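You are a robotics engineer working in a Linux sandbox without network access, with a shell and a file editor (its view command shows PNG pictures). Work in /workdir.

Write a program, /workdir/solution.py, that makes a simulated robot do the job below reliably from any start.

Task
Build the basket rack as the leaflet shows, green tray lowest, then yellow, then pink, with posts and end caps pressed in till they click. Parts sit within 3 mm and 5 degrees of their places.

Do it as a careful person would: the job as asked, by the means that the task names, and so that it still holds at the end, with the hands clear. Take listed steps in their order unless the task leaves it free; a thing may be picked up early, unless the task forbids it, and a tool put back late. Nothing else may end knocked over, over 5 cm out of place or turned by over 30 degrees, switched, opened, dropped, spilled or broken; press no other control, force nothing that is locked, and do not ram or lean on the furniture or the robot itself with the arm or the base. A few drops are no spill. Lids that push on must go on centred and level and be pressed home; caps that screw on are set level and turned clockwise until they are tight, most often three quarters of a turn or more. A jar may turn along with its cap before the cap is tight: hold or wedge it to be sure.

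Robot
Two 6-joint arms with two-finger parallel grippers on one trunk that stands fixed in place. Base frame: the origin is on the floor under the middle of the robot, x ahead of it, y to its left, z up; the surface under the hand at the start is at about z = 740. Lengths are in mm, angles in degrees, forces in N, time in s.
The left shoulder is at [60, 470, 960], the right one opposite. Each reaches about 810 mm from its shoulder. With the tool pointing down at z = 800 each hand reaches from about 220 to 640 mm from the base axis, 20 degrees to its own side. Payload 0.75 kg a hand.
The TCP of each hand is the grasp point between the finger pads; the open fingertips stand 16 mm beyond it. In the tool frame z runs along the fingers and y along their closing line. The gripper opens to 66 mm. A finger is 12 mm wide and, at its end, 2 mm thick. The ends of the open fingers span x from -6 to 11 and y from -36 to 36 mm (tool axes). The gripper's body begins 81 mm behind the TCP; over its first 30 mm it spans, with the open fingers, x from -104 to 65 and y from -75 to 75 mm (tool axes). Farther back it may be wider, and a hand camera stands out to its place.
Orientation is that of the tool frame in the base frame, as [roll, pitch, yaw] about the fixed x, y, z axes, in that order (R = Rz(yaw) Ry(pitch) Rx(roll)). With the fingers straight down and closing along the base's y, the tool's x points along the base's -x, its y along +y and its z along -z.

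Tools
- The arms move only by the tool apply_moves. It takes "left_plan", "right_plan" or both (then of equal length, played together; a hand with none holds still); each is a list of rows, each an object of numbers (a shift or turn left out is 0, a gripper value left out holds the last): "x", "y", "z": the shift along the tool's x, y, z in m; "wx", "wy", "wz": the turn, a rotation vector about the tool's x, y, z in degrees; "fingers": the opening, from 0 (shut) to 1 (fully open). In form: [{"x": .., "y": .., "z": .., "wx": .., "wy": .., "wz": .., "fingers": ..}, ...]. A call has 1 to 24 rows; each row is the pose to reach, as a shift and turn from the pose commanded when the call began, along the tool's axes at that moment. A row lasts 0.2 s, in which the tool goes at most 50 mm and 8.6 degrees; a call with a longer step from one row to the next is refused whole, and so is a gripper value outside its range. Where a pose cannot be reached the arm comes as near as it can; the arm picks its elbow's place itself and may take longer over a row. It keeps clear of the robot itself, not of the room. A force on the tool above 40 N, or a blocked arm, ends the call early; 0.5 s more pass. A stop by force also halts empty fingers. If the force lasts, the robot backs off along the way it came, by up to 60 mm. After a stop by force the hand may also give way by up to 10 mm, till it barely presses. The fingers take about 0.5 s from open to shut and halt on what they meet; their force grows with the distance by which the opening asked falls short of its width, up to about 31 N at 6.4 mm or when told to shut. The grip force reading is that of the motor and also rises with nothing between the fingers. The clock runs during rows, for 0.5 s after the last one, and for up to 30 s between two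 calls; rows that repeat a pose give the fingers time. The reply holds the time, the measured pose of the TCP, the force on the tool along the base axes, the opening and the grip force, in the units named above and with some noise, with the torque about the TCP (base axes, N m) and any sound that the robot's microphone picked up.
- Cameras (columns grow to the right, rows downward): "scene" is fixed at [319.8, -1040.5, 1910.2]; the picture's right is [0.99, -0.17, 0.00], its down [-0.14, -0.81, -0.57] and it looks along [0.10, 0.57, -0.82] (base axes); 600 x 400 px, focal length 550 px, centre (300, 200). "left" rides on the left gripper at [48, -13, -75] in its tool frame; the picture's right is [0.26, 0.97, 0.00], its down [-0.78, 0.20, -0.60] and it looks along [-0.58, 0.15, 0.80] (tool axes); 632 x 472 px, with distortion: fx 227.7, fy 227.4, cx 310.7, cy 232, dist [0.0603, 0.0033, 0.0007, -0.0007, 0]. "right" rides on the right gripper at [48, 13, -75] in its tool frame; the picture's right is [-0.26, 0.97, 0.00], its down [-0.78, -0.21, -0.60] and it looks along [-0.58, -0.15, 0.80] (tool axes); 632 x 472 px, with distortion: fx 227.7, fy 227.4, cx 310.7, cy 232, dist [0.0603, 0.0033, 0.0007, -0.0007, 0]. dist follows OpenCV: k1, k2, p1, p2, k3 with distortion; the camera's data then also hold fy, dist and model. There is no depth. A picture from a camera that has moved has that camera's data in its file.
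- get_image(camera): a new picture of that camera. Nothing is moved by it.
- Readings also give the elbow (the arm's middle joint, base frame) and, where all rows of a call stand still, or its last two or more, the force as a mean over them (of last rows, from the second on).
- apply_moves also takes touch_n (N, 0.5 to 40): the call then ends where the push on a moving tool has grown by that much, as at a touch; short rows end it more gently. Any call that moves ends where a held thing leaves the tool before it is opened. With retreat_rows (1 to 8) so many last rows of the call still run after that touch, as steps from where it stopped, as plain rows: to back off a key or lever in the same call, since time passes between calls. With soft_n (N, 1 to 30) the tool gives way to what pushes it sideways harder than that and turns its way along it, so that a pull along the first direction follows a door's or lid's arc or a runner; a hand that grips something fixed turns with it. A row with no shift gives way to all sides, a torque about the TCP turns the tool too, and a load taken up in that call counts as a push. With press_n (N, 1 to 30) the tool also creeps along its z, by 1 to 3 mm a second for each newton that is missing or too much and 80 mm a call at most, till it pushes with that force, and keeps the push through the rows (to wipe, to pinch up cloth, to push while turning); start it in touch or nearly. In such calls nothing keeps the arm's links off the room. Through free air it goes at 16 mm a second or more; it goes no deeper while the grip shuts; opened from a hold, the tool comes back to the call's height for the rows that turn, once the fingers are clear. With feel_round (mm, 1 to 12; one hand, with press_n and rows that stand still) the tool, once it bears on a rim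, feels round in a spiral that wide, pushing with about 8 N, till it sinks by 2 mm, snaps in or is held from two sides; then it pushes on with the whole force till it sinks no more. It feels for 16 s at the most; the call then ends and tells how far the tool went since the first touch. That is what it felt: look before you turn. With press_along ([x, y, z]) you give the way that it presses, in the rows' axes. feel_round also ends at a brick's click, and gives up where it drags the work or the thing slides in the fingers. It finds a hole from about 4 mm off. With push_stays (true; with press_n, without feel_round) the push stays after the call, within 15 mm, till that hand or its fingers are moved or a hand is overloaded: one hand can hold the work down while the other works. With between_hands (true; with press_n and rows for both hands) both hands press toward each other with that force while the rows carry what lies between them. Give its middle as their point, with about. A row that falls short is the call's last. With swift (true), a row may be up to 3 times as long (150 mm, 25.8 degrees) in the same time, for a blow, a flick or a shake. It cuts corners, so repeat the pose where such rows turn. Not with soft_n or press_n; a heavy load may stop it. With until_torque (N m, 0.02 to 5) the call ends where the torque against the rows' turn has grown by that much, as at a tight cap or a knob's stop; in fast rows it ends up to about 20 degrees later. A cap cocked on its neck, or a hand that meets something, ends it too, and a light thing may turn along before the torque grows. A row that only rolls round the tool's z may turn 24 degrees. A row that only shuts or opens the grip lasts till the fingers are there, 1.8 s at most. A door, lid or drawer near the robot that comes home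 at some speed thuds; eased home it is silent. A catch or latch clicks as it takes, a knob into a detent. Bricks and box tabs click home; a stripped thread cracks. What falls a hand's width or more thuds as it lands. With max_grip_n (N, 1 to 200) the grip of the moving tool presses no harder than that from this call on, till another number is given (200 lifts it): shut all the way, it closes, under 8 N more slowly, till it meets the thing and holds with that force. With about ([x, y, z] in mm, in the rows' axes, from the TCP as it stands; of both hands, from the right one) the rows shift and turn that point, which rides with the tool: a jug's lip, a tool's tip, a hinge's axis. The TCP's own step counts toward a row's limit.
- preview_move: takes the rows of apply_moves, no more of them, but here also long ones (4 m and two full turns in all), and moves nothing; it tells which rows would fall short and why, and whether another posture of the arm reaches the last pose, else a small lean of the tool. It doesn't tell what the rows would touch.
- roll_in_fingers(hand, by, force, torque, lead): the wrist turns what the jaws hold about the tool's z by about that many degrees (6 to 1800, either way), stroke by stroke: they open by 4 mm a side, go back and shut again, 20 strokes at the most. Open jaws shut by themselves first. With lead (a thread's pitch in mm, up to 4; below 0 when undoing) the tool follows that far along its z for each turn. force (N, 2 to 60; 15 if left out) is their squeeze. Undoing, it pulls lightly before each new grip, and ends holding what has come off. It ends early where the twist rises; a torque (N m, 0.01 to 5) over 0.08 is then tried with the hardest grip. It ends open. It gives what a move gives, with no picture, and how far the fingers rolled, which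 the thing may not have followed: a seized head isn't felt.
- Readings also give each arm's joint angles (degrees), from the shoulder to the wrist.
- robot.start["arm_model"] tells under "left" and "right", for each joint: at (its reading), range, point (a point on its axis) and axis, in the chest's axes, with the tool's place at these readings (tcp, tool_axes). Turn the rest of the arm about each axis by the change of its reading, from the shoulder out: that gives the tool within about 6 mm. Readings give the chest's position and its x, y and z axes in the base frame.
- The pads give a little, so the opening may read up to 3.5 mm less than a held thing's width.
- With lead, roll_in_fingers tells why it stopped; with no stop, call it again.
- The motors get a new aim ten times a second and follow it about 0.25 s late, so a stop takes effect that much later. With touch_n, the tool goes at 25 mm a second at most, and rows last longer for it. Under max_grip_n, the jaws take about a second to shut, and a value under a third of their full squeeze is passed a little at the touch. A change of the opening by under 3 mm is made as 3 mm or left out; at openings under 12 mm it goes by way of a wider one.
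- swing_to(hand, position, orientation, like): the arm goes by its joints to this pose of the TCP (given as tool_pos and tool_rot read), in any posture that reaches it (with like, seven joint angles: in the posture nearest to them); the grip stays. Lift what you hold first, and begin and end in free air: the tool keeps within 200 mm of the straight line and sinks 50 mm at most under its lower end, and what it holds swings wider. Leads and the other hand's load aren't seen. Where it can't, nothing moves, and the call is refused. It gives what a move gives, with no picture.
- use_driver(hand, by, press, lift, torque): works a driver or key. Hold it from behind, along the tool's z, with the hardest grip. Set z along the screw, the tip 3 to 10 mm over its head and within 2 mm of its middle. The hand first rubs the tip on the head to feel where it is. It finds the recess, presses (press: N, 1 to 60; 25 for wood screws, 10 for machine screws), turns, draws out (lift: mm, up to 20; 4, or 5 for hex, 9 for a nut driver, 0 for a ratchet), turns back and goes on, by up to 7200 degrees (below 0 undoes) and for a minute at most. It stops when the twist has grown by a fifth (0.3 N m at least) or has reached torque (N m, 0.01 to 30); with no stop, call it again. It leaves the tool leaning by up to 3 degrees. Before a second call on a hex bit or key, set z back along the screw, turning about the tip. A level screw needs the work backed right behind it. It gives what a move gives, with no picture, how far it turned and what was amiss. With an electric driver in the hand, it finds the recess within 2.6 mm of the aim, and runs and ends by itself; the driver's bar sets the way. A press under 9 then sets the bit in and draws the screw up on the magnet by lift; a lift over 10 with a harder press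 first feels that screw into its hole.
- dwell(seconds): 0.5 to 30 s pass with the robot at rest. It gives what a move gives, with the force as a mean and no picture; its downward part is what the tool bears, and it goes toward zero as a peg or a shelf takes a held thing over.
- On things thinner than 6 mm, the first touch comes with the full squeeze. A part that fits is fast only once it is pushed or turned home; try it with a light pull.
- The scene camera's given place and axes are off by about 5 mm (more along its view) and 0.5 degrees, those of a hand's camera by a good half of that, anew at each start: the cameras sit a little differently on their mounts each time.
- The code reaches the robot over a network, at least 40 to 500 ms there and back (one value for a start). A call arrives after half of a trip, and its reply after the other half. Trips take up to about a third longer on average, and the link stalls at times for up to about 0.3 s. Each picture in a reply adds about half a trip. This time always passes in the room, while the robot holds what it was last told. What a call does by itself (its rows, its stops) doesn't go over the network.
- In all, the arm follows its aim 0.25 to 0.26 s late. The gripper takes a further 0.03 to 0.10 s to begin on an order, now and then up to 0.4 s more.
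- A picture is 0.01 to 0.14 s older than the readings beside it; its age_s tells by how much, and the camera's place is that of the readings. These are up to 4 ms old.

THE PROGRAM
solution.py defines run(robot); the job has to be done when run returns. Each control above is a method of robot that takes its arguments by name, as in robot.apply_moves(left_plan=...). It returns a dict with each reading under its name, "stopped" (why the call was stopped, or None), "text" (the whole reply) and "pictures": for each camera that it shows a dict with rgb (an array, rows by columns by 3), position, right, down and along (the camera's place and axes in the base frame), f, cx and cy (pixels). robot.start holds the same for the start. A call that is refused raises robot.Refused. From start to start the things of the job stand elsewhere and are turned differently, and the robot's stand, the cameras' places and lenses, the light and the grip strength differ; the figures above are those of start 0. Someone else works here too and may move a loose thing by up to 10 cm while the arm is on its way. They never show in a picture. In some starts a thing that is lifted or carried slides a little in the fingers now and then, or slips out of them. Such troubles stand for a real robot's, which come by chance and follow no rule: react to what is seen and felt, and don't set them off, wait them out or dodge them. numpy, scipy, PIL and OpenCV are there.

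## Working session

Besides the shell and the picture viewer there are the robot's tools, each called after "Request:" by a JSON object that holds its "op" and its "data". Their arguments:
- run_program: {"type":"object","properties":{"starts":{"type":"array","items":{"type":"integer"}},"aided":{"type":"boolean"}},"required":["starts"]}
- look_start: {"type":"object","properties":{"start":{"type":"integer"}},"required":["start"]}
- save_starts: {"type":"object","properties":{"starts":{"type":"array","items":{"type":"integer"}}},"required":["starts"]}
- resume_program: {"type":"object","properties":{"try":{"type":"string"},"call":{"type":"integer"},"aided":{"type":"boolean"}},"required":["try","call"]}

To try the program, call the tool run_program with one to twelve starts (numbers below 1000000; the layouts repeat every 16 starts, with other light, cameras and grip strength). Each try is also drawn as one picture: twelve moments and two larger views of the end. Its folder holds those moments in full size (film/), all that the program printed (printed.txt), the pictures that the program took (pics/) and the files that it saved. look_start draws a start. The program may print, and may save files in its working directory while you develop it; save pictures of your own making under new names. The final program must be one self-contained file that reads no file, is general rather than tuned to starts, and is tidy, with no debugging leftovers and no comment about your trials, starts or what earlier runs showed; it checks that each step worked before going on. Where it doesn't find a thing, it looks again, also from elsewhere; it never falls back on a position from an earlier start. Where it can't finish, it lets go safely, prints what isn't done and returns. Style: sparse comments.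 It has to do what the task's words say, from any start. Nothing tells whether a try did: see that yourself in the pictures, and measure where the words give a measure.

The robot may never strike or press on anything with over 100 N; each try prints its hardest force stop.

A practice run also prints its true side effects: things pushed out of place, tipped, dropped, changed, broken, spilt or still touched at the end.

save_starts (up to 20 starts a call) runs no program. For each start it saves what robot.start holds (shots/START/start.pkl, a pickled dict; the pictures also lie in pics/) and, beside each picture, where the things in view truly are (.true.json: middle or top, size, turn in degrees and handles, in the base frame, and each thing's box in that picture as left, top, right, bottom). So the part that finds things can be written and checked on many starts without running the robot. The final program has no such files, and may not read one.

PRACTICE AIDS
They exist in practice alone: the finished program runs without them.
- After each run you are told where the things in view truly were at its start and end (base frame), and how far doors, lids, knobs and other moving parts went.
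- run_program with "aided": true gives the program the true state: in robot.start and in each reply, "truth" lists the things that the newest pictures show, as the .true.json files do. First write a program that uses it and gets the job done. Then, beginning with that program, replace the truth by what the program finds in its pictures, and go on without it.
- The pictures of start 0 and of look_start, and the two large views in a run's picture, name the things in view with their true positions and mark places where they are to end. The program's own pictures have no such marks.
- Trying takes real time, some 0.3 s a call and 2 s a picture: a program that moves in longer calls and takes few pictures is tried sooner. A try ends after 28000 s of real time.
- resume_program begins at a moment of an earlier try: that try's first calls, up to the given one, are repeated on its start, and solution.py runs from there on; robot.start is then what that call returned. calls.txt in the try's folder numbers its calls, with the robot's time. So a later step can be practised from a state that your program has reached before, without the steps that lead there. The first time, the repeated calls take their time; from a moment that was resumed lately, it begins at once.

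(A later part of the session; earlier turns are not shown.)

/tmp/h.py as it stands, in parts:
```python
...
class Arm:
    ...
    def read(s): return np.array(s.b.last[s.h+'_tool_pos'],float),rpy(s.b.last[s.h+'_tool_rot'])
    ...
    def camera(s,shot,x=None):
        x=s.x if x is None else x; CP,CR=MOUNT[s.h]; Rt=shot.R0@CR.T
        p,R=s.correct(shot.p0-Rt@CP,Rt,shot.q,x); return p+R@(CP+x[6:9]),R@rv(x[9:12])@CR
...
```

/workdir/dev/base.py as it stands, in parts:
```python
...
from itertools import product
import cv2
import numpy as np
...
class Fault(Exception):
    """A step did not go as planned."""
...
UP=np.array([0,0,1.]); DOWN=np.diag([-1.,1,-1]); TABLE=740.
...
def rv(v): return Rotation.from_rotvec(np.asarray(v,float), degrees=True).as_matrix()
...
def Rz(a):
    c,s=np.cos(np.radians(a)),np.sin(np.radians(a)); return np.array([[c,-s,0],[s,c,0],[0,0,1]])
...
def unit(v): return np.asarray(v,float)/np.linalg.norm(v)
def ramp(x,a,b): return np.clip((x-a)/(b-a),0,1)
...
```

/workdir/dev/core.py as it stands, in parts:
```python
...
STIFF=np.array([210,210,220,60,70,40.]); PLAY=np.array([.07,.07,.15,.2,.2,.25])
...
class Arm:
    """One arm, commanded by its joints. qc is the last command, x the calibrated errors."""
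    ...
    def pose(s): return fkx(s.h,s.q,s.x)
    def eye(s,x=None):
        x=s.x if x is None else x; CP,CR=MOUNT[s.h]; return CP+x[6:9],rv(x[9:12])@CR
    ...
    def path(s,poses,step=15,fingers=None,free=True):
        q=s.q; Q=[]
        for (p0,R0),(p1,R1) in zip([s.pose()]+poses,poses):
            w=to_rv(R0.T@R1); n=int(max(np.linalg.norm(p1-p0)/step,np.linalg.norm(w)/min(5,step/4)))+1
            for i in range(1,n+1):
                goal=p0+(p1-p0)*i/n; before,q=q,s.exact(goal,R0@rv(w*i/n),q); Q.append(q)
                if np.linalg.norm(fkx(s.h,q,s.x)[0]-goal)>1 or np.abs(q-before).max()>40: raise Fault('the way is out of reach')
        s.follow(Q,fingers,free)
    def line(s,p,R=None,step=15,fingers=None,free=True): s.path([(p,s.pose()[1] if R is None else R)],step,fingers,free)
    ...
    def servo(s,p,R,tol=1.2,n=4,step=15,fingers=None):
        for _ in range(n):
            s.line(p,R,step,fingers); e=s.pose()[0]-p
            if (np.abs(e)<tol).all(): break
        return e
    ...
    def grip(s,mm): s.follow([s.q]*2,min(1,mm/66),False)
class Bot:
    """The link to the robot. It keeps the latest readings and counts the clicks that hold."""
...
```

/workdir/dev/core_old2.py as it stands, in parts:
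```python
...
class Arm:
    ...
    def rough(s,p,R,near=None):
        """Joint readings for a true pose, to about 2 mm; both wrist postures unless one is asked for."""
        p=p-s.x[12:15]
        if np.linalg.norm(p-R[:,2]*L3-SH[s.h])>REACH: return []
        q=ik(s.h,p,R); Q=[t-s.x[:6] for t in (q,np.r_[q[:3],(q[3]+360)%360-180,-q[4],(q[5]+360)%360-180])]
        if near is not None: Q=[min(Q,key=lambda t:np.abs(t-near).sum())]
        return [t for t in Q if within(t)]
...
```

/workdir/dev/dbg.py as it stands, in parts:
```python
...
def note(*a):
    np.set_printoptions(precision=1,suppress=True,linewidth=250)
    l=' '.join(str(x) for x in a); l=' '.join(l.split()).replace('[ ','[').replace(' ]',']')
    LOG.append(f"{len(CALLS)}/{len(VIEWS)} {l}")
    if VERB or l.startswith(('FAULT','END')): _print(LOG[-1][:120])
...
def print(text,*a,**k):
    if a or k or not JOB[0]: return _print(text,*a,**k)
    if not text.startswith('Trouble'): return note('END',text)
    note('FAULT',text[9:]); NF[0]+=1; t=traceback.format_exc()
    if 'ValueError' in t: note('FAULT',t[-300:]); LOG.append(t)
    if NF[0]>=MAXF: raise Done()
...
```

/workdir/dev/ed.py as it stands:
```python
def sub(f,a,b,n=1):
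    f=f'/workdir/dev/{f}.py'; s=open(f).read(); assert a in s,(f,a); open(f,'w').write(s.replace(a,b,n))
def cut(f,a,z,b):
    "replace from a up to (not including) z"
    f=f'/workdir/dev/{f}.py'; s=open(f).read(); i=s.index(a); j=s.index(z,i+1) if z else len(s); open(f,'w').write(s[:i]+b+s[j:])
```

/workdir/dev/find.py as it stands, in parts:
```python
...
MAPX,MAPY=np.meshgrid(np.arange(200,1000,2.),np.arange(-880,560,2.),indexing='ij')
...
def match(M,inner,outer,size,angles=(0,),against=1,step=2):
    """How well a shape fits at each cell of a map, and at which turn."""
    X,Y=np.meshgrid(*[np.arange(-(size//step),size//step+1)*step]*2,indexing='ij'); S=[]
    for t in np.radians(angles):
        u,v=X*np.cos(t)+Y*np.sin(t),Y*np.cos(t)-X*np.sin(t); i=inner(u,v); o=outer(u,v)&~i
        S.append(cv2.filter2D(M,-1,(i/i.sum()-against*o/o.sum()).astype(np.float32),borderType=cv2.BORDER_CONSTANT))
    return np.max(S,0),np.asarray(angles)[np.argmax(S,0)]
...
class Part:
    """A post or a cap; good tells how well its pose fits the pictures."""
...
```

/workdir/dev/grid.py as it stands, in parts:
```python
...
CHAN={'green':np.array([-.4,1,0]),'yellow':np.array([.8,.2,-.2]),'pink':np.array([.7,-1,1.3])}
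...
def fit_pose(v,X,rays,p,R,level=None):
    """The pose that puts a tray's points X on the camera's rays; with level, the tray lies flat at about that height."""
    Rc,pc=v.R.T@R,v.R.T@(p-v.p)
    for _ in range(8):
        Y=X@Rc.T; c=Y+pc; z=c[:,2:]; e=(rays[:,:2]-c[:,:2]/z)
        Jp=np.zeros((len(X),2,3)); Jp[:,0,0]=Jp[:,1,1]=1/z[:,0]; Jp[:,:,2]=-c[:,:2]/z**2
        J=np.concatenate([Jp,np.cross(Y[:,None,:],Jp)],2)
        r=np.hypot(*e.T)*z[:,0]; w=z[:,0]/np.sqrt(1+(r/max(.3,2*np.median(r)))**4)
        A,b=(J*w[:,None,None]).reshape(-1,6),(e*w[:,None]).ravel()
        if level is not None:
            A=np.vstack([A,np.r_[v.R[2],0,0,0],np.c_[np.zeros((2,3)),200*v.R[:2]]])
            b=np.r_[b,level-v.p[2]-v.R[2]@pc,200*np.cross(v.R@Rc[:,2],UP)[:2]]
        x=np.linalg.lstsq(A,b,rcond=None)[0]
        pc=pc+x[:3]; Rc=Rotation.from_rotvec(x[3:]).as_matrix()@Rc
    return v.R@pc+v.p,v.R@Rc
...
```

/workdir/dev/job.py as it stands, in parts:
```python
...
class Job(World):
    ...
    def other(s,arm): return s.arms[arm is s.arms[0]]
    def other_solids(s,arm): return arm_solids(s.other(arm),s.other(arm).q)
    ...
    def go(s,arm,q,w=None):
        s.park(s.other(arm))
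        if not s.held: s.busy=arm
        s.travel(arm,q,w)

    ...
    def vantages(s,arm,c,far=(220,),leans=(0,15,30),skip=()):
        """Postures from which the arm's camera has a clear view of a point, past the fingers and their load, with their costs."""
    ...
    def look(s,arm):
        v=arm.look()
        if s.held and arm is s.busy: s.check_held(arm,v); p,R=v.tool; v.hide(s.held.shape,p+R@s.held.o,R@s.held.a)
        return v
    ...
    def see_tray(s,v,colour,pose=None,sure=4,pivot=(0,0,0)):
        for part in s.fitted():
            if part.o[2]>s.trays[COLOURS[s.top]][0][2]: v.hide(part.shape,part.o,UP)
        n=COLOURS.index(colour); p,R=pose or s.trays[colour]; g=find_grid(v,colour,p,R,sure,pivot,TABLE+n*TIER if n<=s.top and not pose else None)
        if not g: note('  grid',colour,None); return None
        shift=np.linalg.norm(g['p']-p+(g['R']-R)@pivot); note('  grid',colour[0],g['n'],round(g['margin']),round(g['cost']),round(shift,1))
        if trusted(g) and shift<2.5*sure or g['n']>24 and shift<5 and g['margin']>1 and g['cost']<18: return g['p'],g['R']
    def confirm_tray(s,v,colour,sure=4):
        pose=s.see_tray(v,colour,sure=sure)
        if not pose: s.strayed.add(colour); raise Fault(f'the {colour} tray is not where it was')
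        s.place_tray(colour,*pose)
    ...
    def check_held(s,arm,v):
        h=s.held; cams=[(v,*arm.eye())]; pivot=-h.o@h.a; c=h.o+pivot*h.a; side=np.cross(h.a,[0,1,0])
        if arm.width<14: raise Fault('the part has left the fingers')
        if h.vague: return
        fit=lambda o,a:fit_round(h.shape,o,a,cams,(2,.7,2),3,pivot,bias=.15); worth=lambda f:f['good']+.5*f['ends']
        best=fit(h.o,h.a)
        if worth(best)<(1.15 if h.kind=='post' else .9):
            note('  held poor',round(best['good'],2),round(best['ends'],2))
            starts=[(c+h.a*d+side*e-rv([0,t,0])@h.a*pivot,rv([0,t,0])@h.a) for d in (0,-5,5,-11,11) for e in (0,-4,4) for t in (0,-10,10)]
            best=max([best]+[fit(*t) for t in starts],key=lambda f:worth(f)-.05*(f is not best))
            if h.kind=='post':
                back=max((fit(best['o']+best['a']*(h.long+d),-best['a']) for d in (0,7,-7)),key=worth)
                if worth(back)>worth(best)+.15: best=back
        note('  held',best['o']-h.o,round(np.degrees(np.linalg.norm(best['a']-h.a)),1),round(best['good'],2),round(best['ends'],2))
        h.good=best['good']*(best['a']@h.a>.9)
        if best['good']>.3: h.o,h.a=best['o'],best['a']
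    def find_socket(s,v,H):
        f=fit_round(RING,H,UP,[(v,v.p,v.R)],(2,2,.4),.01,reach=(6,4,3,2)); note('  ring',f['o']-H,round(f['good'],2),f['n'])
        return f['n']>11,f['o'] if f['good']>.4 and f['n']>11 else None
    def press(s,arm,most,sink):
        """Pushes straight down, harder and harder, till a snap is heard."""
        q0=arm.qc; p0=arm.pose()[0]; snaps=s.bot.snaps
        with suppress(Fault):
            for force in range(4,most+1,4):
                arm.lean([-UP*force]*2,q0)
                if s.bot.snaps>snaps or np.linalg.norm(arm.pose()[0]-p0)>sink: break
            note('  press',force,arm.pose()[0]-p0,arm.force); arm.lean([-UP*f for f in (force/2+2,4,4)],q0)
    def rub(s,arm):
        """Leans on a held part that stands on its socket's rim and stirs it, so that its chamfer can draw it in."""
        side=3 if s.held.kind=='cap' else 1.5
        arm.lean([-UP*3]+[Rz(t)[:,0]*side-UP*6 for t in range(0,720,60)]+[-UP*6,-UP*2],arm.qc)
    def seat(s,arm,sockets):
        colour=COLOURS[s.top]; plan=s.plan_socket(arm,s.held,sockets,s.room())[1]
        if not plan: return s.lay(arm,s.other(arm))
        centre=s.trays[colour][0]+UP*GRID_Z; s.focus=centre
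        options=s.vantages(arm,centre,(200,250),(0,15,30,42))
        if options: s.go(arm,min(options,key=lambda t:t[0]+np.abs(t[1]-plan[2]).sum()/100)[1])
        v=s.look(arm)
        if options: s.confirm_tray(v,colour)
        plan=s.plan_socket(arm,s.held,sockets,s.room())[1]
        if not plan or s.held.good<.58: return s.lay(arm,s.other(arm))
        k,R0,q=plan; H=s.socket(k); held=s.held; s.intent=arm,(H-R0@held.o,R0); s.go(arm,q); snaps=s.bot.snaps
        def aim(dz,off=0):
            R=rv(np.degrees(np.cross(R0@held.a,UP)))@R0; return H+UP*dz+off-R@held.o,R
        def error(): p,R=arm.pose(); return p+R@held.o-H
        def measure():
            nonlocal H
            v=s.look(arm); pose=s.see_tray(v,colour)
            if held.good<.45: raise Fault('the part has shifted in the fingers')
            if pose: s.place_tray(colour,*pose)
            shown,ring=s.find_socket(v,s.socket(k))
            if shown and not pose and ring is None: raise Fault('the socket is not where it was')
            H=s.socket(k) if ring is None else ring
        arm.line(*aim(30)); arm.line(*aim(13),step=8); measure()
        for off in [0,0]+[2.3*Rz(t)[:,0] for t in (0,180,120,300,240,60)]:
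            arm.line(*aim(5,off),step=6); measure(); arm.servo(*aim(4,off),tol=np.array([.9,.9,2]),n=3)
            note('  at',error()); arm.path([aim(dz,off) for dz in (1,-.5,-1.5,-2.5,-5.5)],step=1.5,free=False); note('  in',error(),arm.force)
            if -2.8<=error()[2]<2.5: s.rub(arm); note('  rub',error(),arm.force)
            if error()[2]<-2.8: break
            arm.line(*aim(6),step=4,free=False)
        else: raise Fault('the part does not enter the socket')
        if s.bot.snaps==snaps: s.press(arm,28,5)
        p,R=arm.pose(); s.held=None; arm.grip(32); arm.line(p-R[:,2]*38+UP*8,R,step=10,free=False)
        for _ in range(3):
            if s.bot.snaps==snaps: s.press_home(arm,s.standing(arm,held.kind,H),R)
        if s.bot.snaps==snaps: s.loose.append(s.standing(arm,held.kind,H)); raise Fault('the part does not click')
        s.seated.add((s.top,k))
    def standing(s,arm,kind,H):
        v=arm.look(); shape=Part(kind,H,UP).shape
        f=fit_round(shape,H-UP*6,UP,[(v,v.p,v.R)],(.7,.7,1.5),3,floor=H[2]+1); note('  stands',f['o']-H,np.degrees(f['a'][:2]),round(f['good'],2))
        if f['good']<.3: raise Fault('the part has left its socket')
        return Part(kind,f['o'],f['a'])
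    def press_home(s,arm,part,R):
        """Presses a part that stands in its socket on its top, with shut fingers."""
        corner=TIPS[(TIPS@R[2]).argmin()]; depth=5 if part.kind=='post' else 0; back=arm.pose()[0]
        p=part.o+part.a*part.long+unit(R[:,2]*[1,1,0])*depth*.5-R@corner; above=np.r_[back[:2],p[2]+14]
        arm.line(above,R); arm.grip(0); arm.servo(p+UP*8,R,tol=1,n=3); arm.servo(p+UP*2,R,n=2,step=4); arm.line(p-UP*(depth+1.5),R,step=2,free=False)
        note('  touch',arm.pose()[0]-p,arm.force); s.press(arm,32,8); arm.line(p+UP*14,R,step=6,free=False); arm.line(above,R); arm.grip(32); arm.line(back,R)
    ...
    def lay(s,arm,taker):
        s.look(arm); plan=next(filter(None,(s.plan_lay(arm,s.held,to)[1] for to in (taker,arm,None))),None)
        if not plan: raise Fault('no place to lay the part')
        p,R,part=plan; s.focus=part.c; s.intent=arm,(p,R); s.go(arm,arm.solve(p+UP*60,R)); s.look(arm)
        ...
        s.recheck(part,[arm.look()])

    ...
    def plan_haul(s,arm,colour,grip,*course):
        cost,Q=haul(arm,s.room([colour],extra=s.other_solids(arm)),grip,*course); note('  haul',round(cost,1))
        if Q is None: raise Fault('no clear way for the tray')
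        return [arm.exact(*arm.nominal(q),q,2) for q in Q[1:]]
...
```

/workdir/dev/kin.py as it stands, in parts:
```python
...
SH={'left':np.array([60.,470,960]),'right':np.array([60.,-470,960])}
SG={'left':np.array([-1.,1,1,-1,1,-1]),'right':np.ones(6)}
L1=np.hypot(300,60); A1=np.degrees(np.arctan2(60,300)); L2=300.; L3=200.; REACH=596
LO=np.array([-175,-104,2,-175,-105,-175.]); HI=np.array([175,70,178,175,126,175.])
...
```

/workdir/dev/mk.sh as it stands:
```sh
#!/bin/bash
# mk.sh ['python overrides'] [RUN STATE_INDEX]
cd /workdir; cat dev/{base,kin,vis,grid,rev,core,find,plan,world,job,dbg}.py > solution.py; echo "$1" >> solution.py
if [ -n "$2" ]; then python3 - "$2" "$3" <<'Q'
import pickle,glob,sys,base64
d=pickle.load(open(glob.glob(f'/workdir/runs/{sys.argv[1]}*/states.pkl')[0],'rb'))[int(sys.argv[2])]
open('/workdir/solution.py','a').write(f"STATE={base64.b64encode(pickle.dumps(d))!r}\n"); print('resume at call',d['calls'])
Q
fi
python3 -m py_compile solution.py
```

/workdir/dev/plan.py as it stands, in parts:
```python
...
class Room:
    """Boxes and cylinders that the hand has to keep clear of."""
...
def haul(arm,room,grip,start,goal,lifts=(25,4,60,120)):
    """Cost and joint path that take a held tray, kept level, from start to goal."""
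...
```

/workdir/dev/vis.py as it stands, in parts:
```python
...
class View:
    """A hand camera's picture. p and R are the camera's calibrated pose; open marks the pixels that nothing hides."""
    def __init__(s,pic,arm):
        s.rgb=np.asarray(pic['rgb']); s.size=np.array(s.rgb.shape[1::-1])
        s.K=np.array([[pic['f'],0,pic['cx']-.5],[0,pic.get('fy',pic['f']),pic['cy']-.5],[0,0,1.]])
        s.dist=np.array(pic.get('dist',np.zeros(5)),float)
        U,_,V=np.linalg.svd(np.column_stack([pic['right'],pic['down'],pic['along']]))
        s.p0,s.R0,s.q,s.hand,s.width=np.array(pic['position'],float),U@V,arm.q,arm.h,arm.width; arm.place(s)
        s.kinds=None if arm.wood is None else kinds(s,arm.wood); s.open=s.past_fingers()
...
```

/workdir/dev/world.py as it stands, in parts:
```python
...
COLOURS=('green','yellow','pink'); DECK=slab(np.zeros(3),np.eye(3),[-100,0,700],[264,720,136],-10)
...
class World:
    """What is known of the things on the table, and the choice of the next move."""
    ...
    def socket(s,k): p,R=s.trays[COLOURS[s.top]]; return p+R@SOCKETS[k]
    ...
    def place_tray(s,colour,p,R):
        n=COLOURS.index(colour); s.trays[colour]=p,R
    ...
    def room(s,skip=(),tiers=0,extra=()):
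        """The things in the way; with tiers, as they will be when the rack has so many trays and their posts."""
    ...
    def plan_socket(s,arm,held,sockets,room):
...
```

```bash
cd /workdir; python3 - <<'Q'
import sys; sys.path.insert(0,'dev')
from ed import *
sub('job',"""        if best['good']>.3: h.o,h.a=best['o'],best['a']
""","""        if h.kind=='cap':
            '# A poor outline says little about the distance from the camera.'
            sight=unit(h.c-arm.eye()[0]); best['o']-=sight*((best['o']-h.o)@sight)*ramp(best['good'],.9,.65)
        if best['good']>.3: h.o,h.a=best['o'],best['a']
""")
cut('job',"    def seat(s,arm,sockets):","    def standing(s,arm,kind,H):","""    def seat(s,arm,sockets):
        \"\"\"Takes the held part to one of the sockets and presses it home.\"\"\"
        colour=COLOURS[s.top]; plan=s.plan_socket(arm,s.held,sockets,s.room())[1]
        if not plan: return s.lay(arm,s.other(arm))
        centre=s.trays[colour][0]+UP*GRID_Z; s.focus=centre
        options=s.vantages(arm,centre,(200,250),(0,15,30,42))
        if options: s.go(arm,min(options,key=lambda t:t[0]+np.abs(t[1]-plan[2]).sum()/100)[1])
        v=s.look(arm)
        if options: s.confirm_tray(v,colour)
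        plan=s.plan_socket(arm,s.held,sockets,s.room())[1]
        if not plan or s.held.good<.58: return s.lay(arm,s.other(arm))
        k,R,q=plan; s.intent=arm,(s.socket(k)-R@s.held.o,R); s.go(arm,q); snaps=s.bot.snaps; H=s.insert(arm,k,R)
        if s.bot.snaps==snaps: s.press(arm,28,5)
        p,R=arm.pose(); s.held=None; arm.grip(32); arm.line(p-R[:,2]*38+UP*8,R,step=10,free=False)
        for _ in range(3):
            if s.bot.snaps==snaps: s.press_home(arm,s.standing(arm,s.kind,H),R)
        if s.bot.snaps==snaps: s.loose.append(s.standing(arm,s.kind,H)); raise Fault('the part does not click')
        s.seated.add((s.top,k))
    def insert(s,arm,k,R0):
        \"\"\"Lowers the held part's spigot into a socket, trying round about if it misses, and tells where the socket is.\"\"\"
        colour=COLOURS[s.top]; held=s.held; H=s.socket(k); back=-unit(R0[:,2]*[1,1,0]+1e-9)
        def aim(dz,off=0):
            R=rv(np.degrees(np.cross(R0@held.a,UP)))@R0; return H+UP*dz+off-R@held.o,R
        def error(): p,R=arm.pose(); return p+R@held.o-H
        def measure():
            nonlocal H
            v=s.look(arm); pose=s.see_tray(v,colour)
            if held.good<.45: raise Fault('the part has shifted in the fingers')
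            if pose: s.place_tray(colour,*pose)
            shown,ring=s.find_socket(v,s.socket(k))
            if shown and not pose and ring is None: raise Fault('the socket is not where it was')
            H=s.socket(k) if ring is None else ring
            return shown or pose
        arm.line(*aim(30)); arm.line(*aim(13),step=8); measure()
        for n,off in enumerate([0,back]+[2.3*Rz(t)@back for t in (0,180,60,240,300,120)]):
            arm.line(*aim(5,off),step=6)
            if not measure() and n>1: break
            arm.servo(*aim(4,off),tol=np.array([.9,.9,2]),n=3)
            note('  at',error()); arm.path([aim(dz,off) for dz in (1,-.5,-1.5,-2.5,-5.5)],step=1.5,free=False); note('  in',error(),arm.force)
            if -2.8<=error()[2]<2.5: s.rub(arm); note('  rub',error(),arm.force)
            if error()[2]<-2.8: return H
            arm.line(*aim(6),step=4,free=False)
        raise Fault('the part does not enter the socket')
""")
Q
cat dev/ed.py; grep -n "def standing" dev/job.py; dev/mk.sh ''; python3 -c "import pyflakes" ; python3 -c "import pycodestyle"; python3 - <<'Q'
import ast,collections
src=''.join(open(f'/workdir/dev/{m}.py').read() for m in 'base kin vis grid rev core find plan world job'.split())
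T=ast.parse(src)
print([n.name for n in T.body if hasattr(n,'name')])
print([t.id for n in T.body if isinstance(n,ast.Assign) for t in n.targets if isinstance(t,ast.Name)])
print(collections.Counter(n.attr for n in ast.walk(T) if isinstance(n,ast.Attribute) and len(n.attr)<=3))
print(collections.Counter(n.slice.value for n in ast.walk(T) if isinstance(n,ast.Subscript) and isinstance(n.slice,ast.Constant) and isinstance(n.slice.value,str)))
Q
```

```text
def sub(f,a,b,n=1):
    f=f'/workdir/dev/{f}.py'; s=open(f).read(); assert a in s,(f,a); open(f,'w').write(s.replace(a,b,n))
def cut(f,a,z,b):
    "replace from a up to (not including) z"
    f=f'/workdir/dev/{f}.py'; s=open(f).read(); i=s.index(a); j=s.index(z,i+1) if z else len(s); open(f,'w').write(s[:i]+b+s[j:])
248:    def standing(s,arm,kind,H):
['Fault', 'rpy', 'to_rpy', 'rv', 'to_rv', 'Rz', 'Ry', 'toolR', 'unit', 'ramp', 'basis', 'frame', 'bearing', 'flat', 'plan_of', 'local', 'joints', 'fk', 'ik', 'jac', 'View', 'tones', 'wood_tone', 'kinds', 'cell_kind', 'cell_xyz', 'grid_holes', 'lattice', 'fit_pose', 'outline_misses', 'find_grid', 'trusted', 'contour', 'outline', 'edges', 'fit_round', 'grav', 'fkx', 'within', 'strain', 'joint_step', 'sag', 'Arm', 'Bot', 'top_map', 'box', 'disc', 'match', 'peak', 'rough_tray', 'furniture', 'seen_in', 'Part', 'best_fit', 'find_parts', 'block', 'finger_points', 'tube', 'jaws', 'slab', 'rod', 'solid_of', 'skin_of', 'Room', 'forearm', 'arm_solids', 'raised', 'route', 'squeeze', 'hold_R', 'grip_pose', 'grip_styles', 'way_in', 'try_grip', 'held_as', 'turns', 'seat_way', 'blindness', 'plan_seat', 'plan_grip', 'push_points', 'push_way', 'RimGrip', 'rim_way', 'rim_cost', 'haul', 'rect_gap', 'rect_edge', 'over', 'spans', 'World', 'Job', 'run']
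['UP', 'DOWN', 'TABLE', 'SH', 'SG', 'L1', 'A1', 'L2', 'L3', 'REACH', 'LO', 'HI', 'FINGER', 'KINDS', 'PITCH', 'GRID_Z', 'CHAN', 'HULL', 'FLANGE', 'SPIGOT', 'STUB', 'POST', 'CAP', 'RING', 'TINT', 'MOUNT', 'PRIOR', 'STIFF', 'PLAY', 'JAW', 'TIPS', 'BODY', 'TRAY', 'TRAY_SKIN', 'SOCKETS', 'TIER', 'FEET', 'LOCK', 'COLOURS', 'DECK', 'TOUR']
Counter({'T': 76, 'a': 76, 'h': 59, 'c': 43, 'o': 39, 'max': 32, 'R': 31, 'top': 31, 'min': 29, 'p': 25, 'x': 18, 'q': 18, 'abs': 17, 'sum': 16, 'r_': 16, 'bot': 13, 'inf': 12, 'all': 12, 'cos': 10, 'gap': 10, 'sin': 9, 'go': 9, 'qc': 8, 'rgb': 7, 'K': 7, 'pix': 7, 'b': 7, 'eye': 7, 'any': 7, 'arm': 6, 'add': 6, 'lay': 5, 'ptp': 5, 'w': 4, 'get': 4, 'r': 3, 'c_': 3, 'p0': 2, 'R0': 2, 'pi': 2, 'exp': 2, 'pop': 2, 'log': 1, 's_': 1, 'svd': 1, 'rub': 1, 'dot': 1})
Counter({'good': 11, 'o': 10, 'n': 8, 'a': 8, 'rise': 6, 'R': 6, 'p': 5, 'margin': 4, 'cost': 3, 'r': 3, 'along': 3, 'deep': 3, 'stopped': 3, 'ends': 3, 'lean': 2, 'flip': 2, 'w': 2, 'right': 2, 'f': 2, 'text': 2, 'rgb': 1, 'green': 1, 'q': 1, 'variants': 1, 'position': 1, 'pictures': 1, 'left': 1, 'gap': 1, 'down': 1, 'fingers': 1, 'cx': 1, 'cy': 1})Traceback (most recent call last):
  File "<string>", line 1, in <module>
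    import pyflakes
ModuleNotFoundError: No module named 'pyflakes'
Traceback (most recent call last):
  File "<string>", line 1, in <module>
    import pycodestyle
ModuleNotFoundError: No module named 'pycodestyle'
```

```bash
cd /workdir; python3 - <<'Q'
import sys; sys.path.insert(0,'dev')
from ed import *
sub('job',"s.standing(arm,s.kind,H)","s.standing(arm,H)",2)
sub('job',"""    def standing(s,arm,kind,H):
        v=arm.look(); shape=Part(kind,H,UP).shape
""","""    def standing(s,arm,H):
        v=arm.look(); shape=Part(s.kind,H,UP).shape
""")
sub('job',"return Part(kind,f['o'],f['a'])","return Part(s.kind,f['o'],f['a'])")
sub('job',"cost,Q=haul(arm,s.room([colour],extra=s.other_solids(arm)),grip,*course); note('  haul',round(cost,1))","Q=haul(arm,s.room([colour],extra=s.other_solids(arm)),grip,*course)[1]")
Q
cat > dev/tidy.py <<'Q'
"""Builds the final file from the sources: drops notes, gives longer names, lays the code out."""
import ast,io,tokenize,heapq,textwrap,sys,re
W=110
src=''.join(open(f'/workdir/dev/{m}.py').read()+'\n' for m in 'base kin vis grid rev core find plan world job'.split())
T=ast.parse(src)
GLOBAL=dict(rpy='from_rpy',rv='from_rotvec',to_rv='to_rotvec',toolR='tool_axes',SH='SHOULDER',SG='JOINT_SIGN',L1='UPPER_ARM',A1='UPPER_BEND',L2='FOREARM',L3='HAND',LO='JOINT_MIN',HI='JOINT_MAX',
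  fk='forward',ik='inverse',jac='jacobian',fkx='true_pose',grav='gravity',hold_R='hold_axes',MAPX='MAP_X',MAPY='MAP_Y',CHAN='FLOOR_CHANNEL',STIFF='STIFFNESS',edges='find_edges',kinds='classify')
ATTR=dict(a='axis',o='origin',c='centre',h='hand',x='errors',qc='command',b='bot',r='robot',w='opening',p0='p_read',R0='R_read')
KEY=dict(o='origin',a='axis',n='count',r='away',w='opening',q='posture')
LOCAL=[('h','hand','joints fk ik jac fkx joint_step forearm Arm.__init__ Arm.send Bot.__init__ Room.hand spans'),('h','held','Job.check_held'),('h','holder','World.fixed_gap'),
 ('v','view','kinds wood_tone grid_holes fit_pose outline_misses find_grid edges fit_round Arm.place Bot.calibrate top_map seen_in Part.refit find_parts Job.survey Job.study Job.update_parts Job.look Job.look_round Job.see_tray Job.confirm_tray Job.update_trays Job.check_held Job.find_socket Job.seat Job.insert Job.standing Job.check_carried Job.lower_on_posts'),
 ('g','grid','trusted Job.study Job.see_tray Job.update_trays'),('g','grip','grip_pose way_in try_grip held_as plan_grip World.plan_fetch World.plan_lay World.plan_relay Job.take Job.fetch Job.relay'),('g','gap','Room.hand World.site_cost'),('g','torque','fkx sag'),
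 ('w','opening','jaws Room.hand Room.posture route try_grip Job.travel Job.go'),('H','hole','seat_way plan_seat Job.check_sockets Job.find_socket Job.seat Job.insert Job.standing'),
 ('o','origin','View.hide contour outline fit_round Part.__init__ skin_of'),('a','axis','View.hide contour outline fit_round Part.__init__ skin_of rod hold_R grip_pose held_as turns frame basis Part.level'),
 ('x','errors','fkx Arm.eye Arm.place'),('r','reply','Arm.q Arm.send Arm.resync Bot.call'),('f','fit','Part.refit Job.find_socket Job.standing'),('s','score','find_parts'),('s','sin','Rz Ry local hold_R grav'),('c','cos','Rz Ry local hold_R grav'),
 ('m','margin','within'),('Q','postures','Arm.trace Arm.follow Arm.path try_grip plan_seat rim_cost haul World.plan_lay World.plan_nudge Job.plan_haul Job.carry Job.watch'),('S','solids','World.room')]
FN={}
for n in T.body:
    if isinstance(n,ast.FunctionDef): FN[n.name]=n
    if isinstance(n,ast.ClassDef): FN.update({f'{n.name}.{m.name}':m for m in n.body if isinstance(m,ast.FunctionDef)})
def names(node): return [(n,f) for n in ast.walk(node) for f in ({ast.Name:'id',ast.arg:'arg',ast.FunctionDef:'name'}.get(type(n)),) if f]
def rename(node,old,new,where,own=False):
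    N=[(n,f) for n,f in names(node) if n is not node and not (isinstance(n,ast.FunctionDef) and n in FN.values() and n not in T.body)]
    assert not any(getattr(n,f)==new for n,f in N),('clash',where,new)
    hits=[(n,f) for n,f in N if getattr(n,f)==old]; assert hits,('none',where,old)
    for n,f in hits: setattr(n,f,new)
    for n in ast.walk(node):
        if isinstance(n,ast.Nonlocal): n.names=[new if t==old else t for t in n.names]
for n in ast.walk(T):
    for field in ('body','orelse','finalbody'):
        b=getattr(n,field,None)
        if isinstance(b,list) and b:
            b[:]=[t for t in b if not (isinstance(t,ast.Expr) and isinstance(t.value,ast.Call) and getattr(t.value.func,'id','')=='note')]; assert b
for name,f in FN.items():
    if '.' in name:
        assert not any(isinstance(n,ast.Name) and n.id=='s' and isinstance(n.ctx,ast.Store) for n in ast.walk(f)),name
        rename(f,'s','self',name)
for old,new,where in LOCAL:
    for name in where.split(): rename(FN[name],old,new,name)
for name,f in FN.items():
    bound={getattr(n,k) for n,k in names(f) if n is not f and not isinstance(getattr(n,'ctx',None),ast.Load)}
    for old in GLOBAL:
        if old in bound: rename(f,old,{'edges':'borders'}[old],name)
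    used={n.id for n in ast.walk(f) if isinstance(n,ast.Name) and isinstance(n.ctx,ast.Load)}
    if bound-used-{'_','self'}: print('unused',name,bound-used-{'_','self'})
for old,new in GLOBAL.items(): rename(T,old,new,'module')
for n in ast.walk(T):
    if isinstance(n,ast.Attribute): n.attr=ATTR.get(n.attr,n.attr)
    if isinstance(n,ast.Subscript) and isinstance(n.slice,ast.Constant): n.slice.value=KEY.get(n.slice.value,n.slice.value) if isinstance(n.slice.value,str) else n.slice.value
    if isinstance(n,ast.Call) and getattr(n.func,'id','')=='dict':
        for k in n.keywords: k.arg=KEY.get(k.arg,k.arg)
used={n.id for n in ast.walk(T) if isinstance(n,ast.Name) and isinstance(n.ctx,ast.Load)}|{n.attr for n in ast.walk(T) if isinstance(n,ast.Attribute) and isinstance(n.ctx,ast.Load)}|{n.value for n in ast.walk(T) if isinstance(n,ast.Constant) and isinstance(n.value,str)}
print('never read',{getattr(n,'name',None) or getattr(n,'id',None) or n.attr for n in ast.walk(T) if isinstance(n,(ast.FunctionDef,ast.ClassDef)) or isinstance(getattr(n,'ctx',None),ast.Store) and isinstance(n,(ast.Name,ast.Attribute))}-used-{'_','run','__init__'})
P=ast._Precedence
class U(ast._Unparser):
    def bare(s,v):
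        if isinstance(v,ast.Tuple): s.set_precedence(P.TUPLE,v)
    def visit_Assign(s,n): s.bare(n.value); super().visit_Assign(n)
    def visit_Return(s,n): s.bare(n.value); super().visit_Return(n)
    def visit_Yield(s,n): s.write('yield '); s.bare(n.value); s.traverse(n.value)
    def visit_Call(s,n):
        if len(n.args)==1 and not n.keywords and isinstance(n.args[0],ast.GeneratorExp): s.set_precedence(P.ATOM,n.func); s.traverse(n.func); s.traverse(n.args[0])
        else: super().visit_Call(n)
    def visit_BoolOp(s,n):
        op=s.boolops[type(n.op).__name__]; p=s.boolop_precedence[op]
        with s.require_parens(p,n):
            for i,v in enumerate(n.values):
                if i: s.write(f' {op} ')
                s.set_precedence(P.NOT,v); s.traverse(v)
    def visit_Starred(s,n): s.write('*'); s.set_precedence(P.EXPR,n.value); s.traverse(n.value)
    def visit_Constant(s,n):
        if isinstance(n.value,float): s.write(repr(n.value).replace('e-0','e-'))
        else: super().visit_Constant(n)
    def visit_Expr(s,n):
        if isinstance(n.value,ast.Constant) and n.value.value.startswith('#'): s.fill(n.value.value)
        else: super().visit_Expr(n)
    def _write_docstring(s,n): s.fill('"""'+n.value+'"""')
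    def maybe_newline(s): pass
    def get_raw_docstring(s,n):
        d=super().get_raw_docstring(n); return d if d and not d.value.startswith('#') else None
def tokens(code):
    out=[]; inside=0
    for t in tokenize.generate_tokens(io.StringIO(code).readline):
        if t.type==tokenize.FSTRING_START:
            inside+=1
            if inside==1: start=t.start[1]
        elif t.type==tokenize.FSTRING_END:
            inside-=1
            if not inside: out.append((start,t.end[1]))
        elif not inside and t.string.strip(): out.append((t.start[1],t.end[1]))
    return [(code[a:b],a>0 and code[a-1]==' ') for a,b in out]
RANK={'for':0,'if':1,'else':1,'or':3,'and':4,'<':7,'>':7,'>=':7,'|':8,'&':8,'+':9,'-':9,'*':12,'/':12,'@':12}
def layout(code,indent):
    K=tokens(code); n=len(K); depth=[]; group=[]; stack=[-1]; rank=[None]*n; waits=set()
    for i,(t,space) in enumerate(K):
        if t in ')]}': stack.pop()
        depth.append(len(stack)-1); group.append(stack[-1]); before=K[i-1][0]
        if depth[i] and space and before==',' and stack[-1] not in waits: rank[i]=0
        elif depth[i] and space and t in RANK and K[i+1][1]: rank[i]=RANK[t]
        if t in ('for','lambda'): waits.add(stack[-1])
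        if t in ('in',':'): waits.discard(stack[-1])
        if t in '([{': stack.append(i)
    least={g:min([rank[i] for i in range(n) if group[i]==g and rank[i] is not None],default=0) for g in set(group)}
    extra=4 if code.endswith(':') else 0
    heap=[(0,0,indent,(),(),indent)]; seen=set()
    while heap:
        cost,i,col,stack,breaks,left=heapq.heappop(heap)
        if i==n:
            at=dict(breaks); return cost,' '*indent+''.join(('\n'+' '*at[j] if j in at else ' '*sp)+t for j,(t,sp) in enumerate(K))
        if (i,col,stack) in seen: continue
        seen.add((i,col,stack)); t,space=K[i]; ways=[(cost+(70 if stack and stack[-1][1] and rank[i] is not None and rank[i]<stack[-1][1] else 0),col+space,stack,breaks,left)]
        if rank[i] is not None:
            c=stack[-1][0]+(4 if extra and stack[-1][0]==indent+4 else 0)
            ways.append((cost+100+35*depth[i]+40*(rank[i]>least[group[i]])+rank[i]+(W-col)**2/400,c,tuple((a,99) for a,_ in stack[:-1])+((stack[-1][0],rank[i]),),breaks+((i,c),),c))
        elif i and K[i-1][0] in '([{' and t not in ')]}':
            c=left+4+extra
            ways.append((cost+135+35*depth[i]+(W-col)**2/400,c,tuple((a,99) for a,_ in stack[:-1])+((c,0),),breaks+((i,c),),c))
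        for c,x,st,br,l in ways:
            x+=len(t)
            if x>W: continue
            if t in '([{': st=st+((x,0),)
            if t in ')]}': st=st[:-1]
            heapq.heappush(heap,(c,i+1,x,st,br,l))
    return 1e9,None
def wrap(line):
    code=line.lstrip(); indent=len(line)-len(code); pad=' '*indent
    if len(line)<=W: return line
    if code.startswith('#'): return textwrap.fill(code[2:],W,initial_indent=pad+'# ',subsequent_indent=pad+'# ')
    if code.startswith('"""'): return textwrap.fill(code,W,initial_indent=pad,subsequent_indent=pad)
    ways=[layout(code,indent)]; m=re.match(r'(if |elif |while )(.*)(:)$|(return |yield |[^=(]*? [-+*|&]?= )(.*)()$',code)
    if m:
        a,b,c=[g for g in m.groups() if g is not None]; cost,text=layout(f'{a}({b}){c}',indent); ways.append((cost+2,text))
    assert min(ways,key=lambda t:t[0])[1],line
    return min(ways,key=lambda t:t[0])[1]
def text(node): return '\n'.join(wrap(l) for l in U().visit(node).split('\n'))
doc=T.body[0].value.value; head,body=doc.split('\n\n'); out='"""'+head+'\n\n'+'\n\n'.join(textwrap.fill(' '.join(p.split()),W) for p in body.split('\n|'))+'\n"""\n'; last='import'
for n in T.body[1:]:
    t=text(n); kind='def' if isinstance(n,(ast.FunctionDef,ast.ClassDef)) else 'import' if isinstance(n,(ast.Import,ast.ImportFrom)) else 'set'
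    if t.startswith('#'):
        kind='note' if t.endswith('.') else 'head'
        if kind=='head': t='# ---- '+t[2:]+' ----'
    if isinstance(n,ast.ClassDef): t=re.sub(r'(?<!@property)\n(    (def |@))',r'\n\n\1',t).replace(':\n\n    def __init__',':\n    def __init__')
    t=re.sub(r'(?<![:\n])(?<!@property)\n( +def )',r'\n\n\1',t)
    gap=0 if last=='note' else 2 if 'def' in (kind,last) or kind=='head' else 1 if last=='head' or kind=='note' or t=='import cv2' else 0
    out+='\n'*gap+t+'\n'; last=kind
lines=out.split('\n'); inner=[m for f in ast.walk(ast.parse(out)) if isinstance(f,ast.FunctionDef) for m in ast.walk(f) if isinstance(m,ast.FunctionDef) and m is not f]
for end in sorted({m.end_lineno for m in inner},reverse=True):
    if lines[end].strip(): lines.insert(end,'')
out='\n'.join(lines)
def core(t):
    for n in ast.walk(t):
        if isinstance(getattr(n,'body',None),list): n.body=[b for b in n.body if not (isinstance(b,ast.Expr) and isinstance(b.value,ast.Constant))]
    return ast.dump(t)
assert core(ast.parse(out))==core(T)
open(sys.argv[1],'w').write(out); print(len(lines),'lines')
Q
python3 dev/tidy.py /workdir/dev/final.py
```

```text
unused furniture {'edges', 'W'}
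unused route {'up'}
unused World.plan_shift {'avoid'}
unused Job.lacking {'k'}
unused Job.watch {'cost'}
unused Job.lower_on_posts {'attempt'}
never read {'attempt'}Traceback (most recent call last):
  File "/workdir/dev/tidy.py", line 138, in <module>
    t=text(n); kind='def' if isinstance(n,(ast.FunctionDef,ast.ClassDef)) else 'import' if isinstance(n,(ast.Import,ast.ImportFrom)) else 'set'
  File "/workdir/dev/tidy.py", line 135, in text
    def text(node): return '\n'.join(wrap(l) for l in U().visit(node).split('\n'))
                           ~~~~~~~~~^^^^^^^^^^^^^^^^^^^^^^^^^^^^^^^^^^^^^^^^^^^^^^
  File "/workdir/dev/tidy.py", line 135, in <genexpr>
    def text(node): return '\n'.join(wrap(l) for l in U().visit(node).split('\n'))
                                     ~~~~^^^
  File "/workdir/dev/tidy.py", line 133, in wrap
    assert min(ways,key=lambda t:t[0])[1],line
           ~~~~~~~~~~~~~~~~~~~~~~~~~~~^^^
AssertionError: class View:    """A hand camera's picture. p and R are the camera's calibrated pose; open marks the pixels that nothing hides."""    def __init__(self, pic, arm):        self.rgb = np.asarray(pic['rgb'])        self.size = np.array(self.rgb.shape[1::-1])        self.K = np.array([[pic['f'], 0, pic['cx'] - 0.5], [0, pic.get('fy', pic['f']), pic['cy'] - 0.5], [0, 0, 1.0]])        self.dist = np.array(pic.get('dist', np.zeros(5)), float)        U, _, V = np.linalg.svd(np.column_stack([pic['right'], pic['down'], pic['along']]))        self.p_read, self.R_read, self.q, self.hand, self.width = np.array(pic['position'], float), U @ V, arm.q, arm.hand, arm.width        arm.place(self)        self.kinds = None if arm.wood is None else classify(self, arm.wood)        self.open = self.past_fingers()    def past_fingers(self):        mask = np.ones(self.rgb.shape[:2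], np.uint8)        p, R = self.tool        for sign in (1, -1):            u = self.proj((FINGER + [0, self.width / 2, 0]) * [1, sign, 1] @ R.T + p).clip(-3000, 3000)            cv2.fillConvexPoly(mask, cv2.convexHull(u.astype(np.int32)), 0)        return mask    def hide(self, shape, origin, axis):        """Leaves a round part out of what the picture is used for."""        P = outline(shape, origin, axis, self.p)[0]        P = P[(P - self.p) @ self.R[:, 2] > 10]        if len(P) > 2:            hull = cv2.convexHull(self.proj(P).clip(-3000, 3000).round().astype(np.int32))            cv2.fillConvexPoly(self.open, hull, 0)            cv2.polylines(self.open, [hull], True, 0, 4)    def shows(self, kind):        return (self.kinds[..., KINDS.index(kind)] > 128) & (self.open > 0)    def rays(self, px):        n = cv2.undistortPointsIter(np.asarray(px, float).reshape(-1, 1, 2), self.K, self.dist, None, None, (3, 30, 1e-9)).reshape(-1, 2)        return np.column_stack([n, np.ones(len(n))])    def pix(self, c):        """Pixels of points given in the camera's axes."""        z = np.maximum(c[..., 2], 0.001)        x = np.clip(c[..., 0] / z, -3, 3)        y = np.clip(c[..., 1] / z, -3, 3)        r = x * x + y * y        k1, k2, p1, p2, k3 = self.dist        g = 1 + r * (k1 + r * (k2 + r * k3))        return np.stack([self.K[0, 0] * (x * g + 2 * p1 * x * y + p2 * (r + 2 * x * x)) + self.K[0, 2], self.K[1, 1] * (y * g + p1 * (r + 2 * y * y) + 2 * p2 * x * y) + self.K[1, 2]], -1)    def proj(self, P):        return self.pix((P - self.p) @ self.R)
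```

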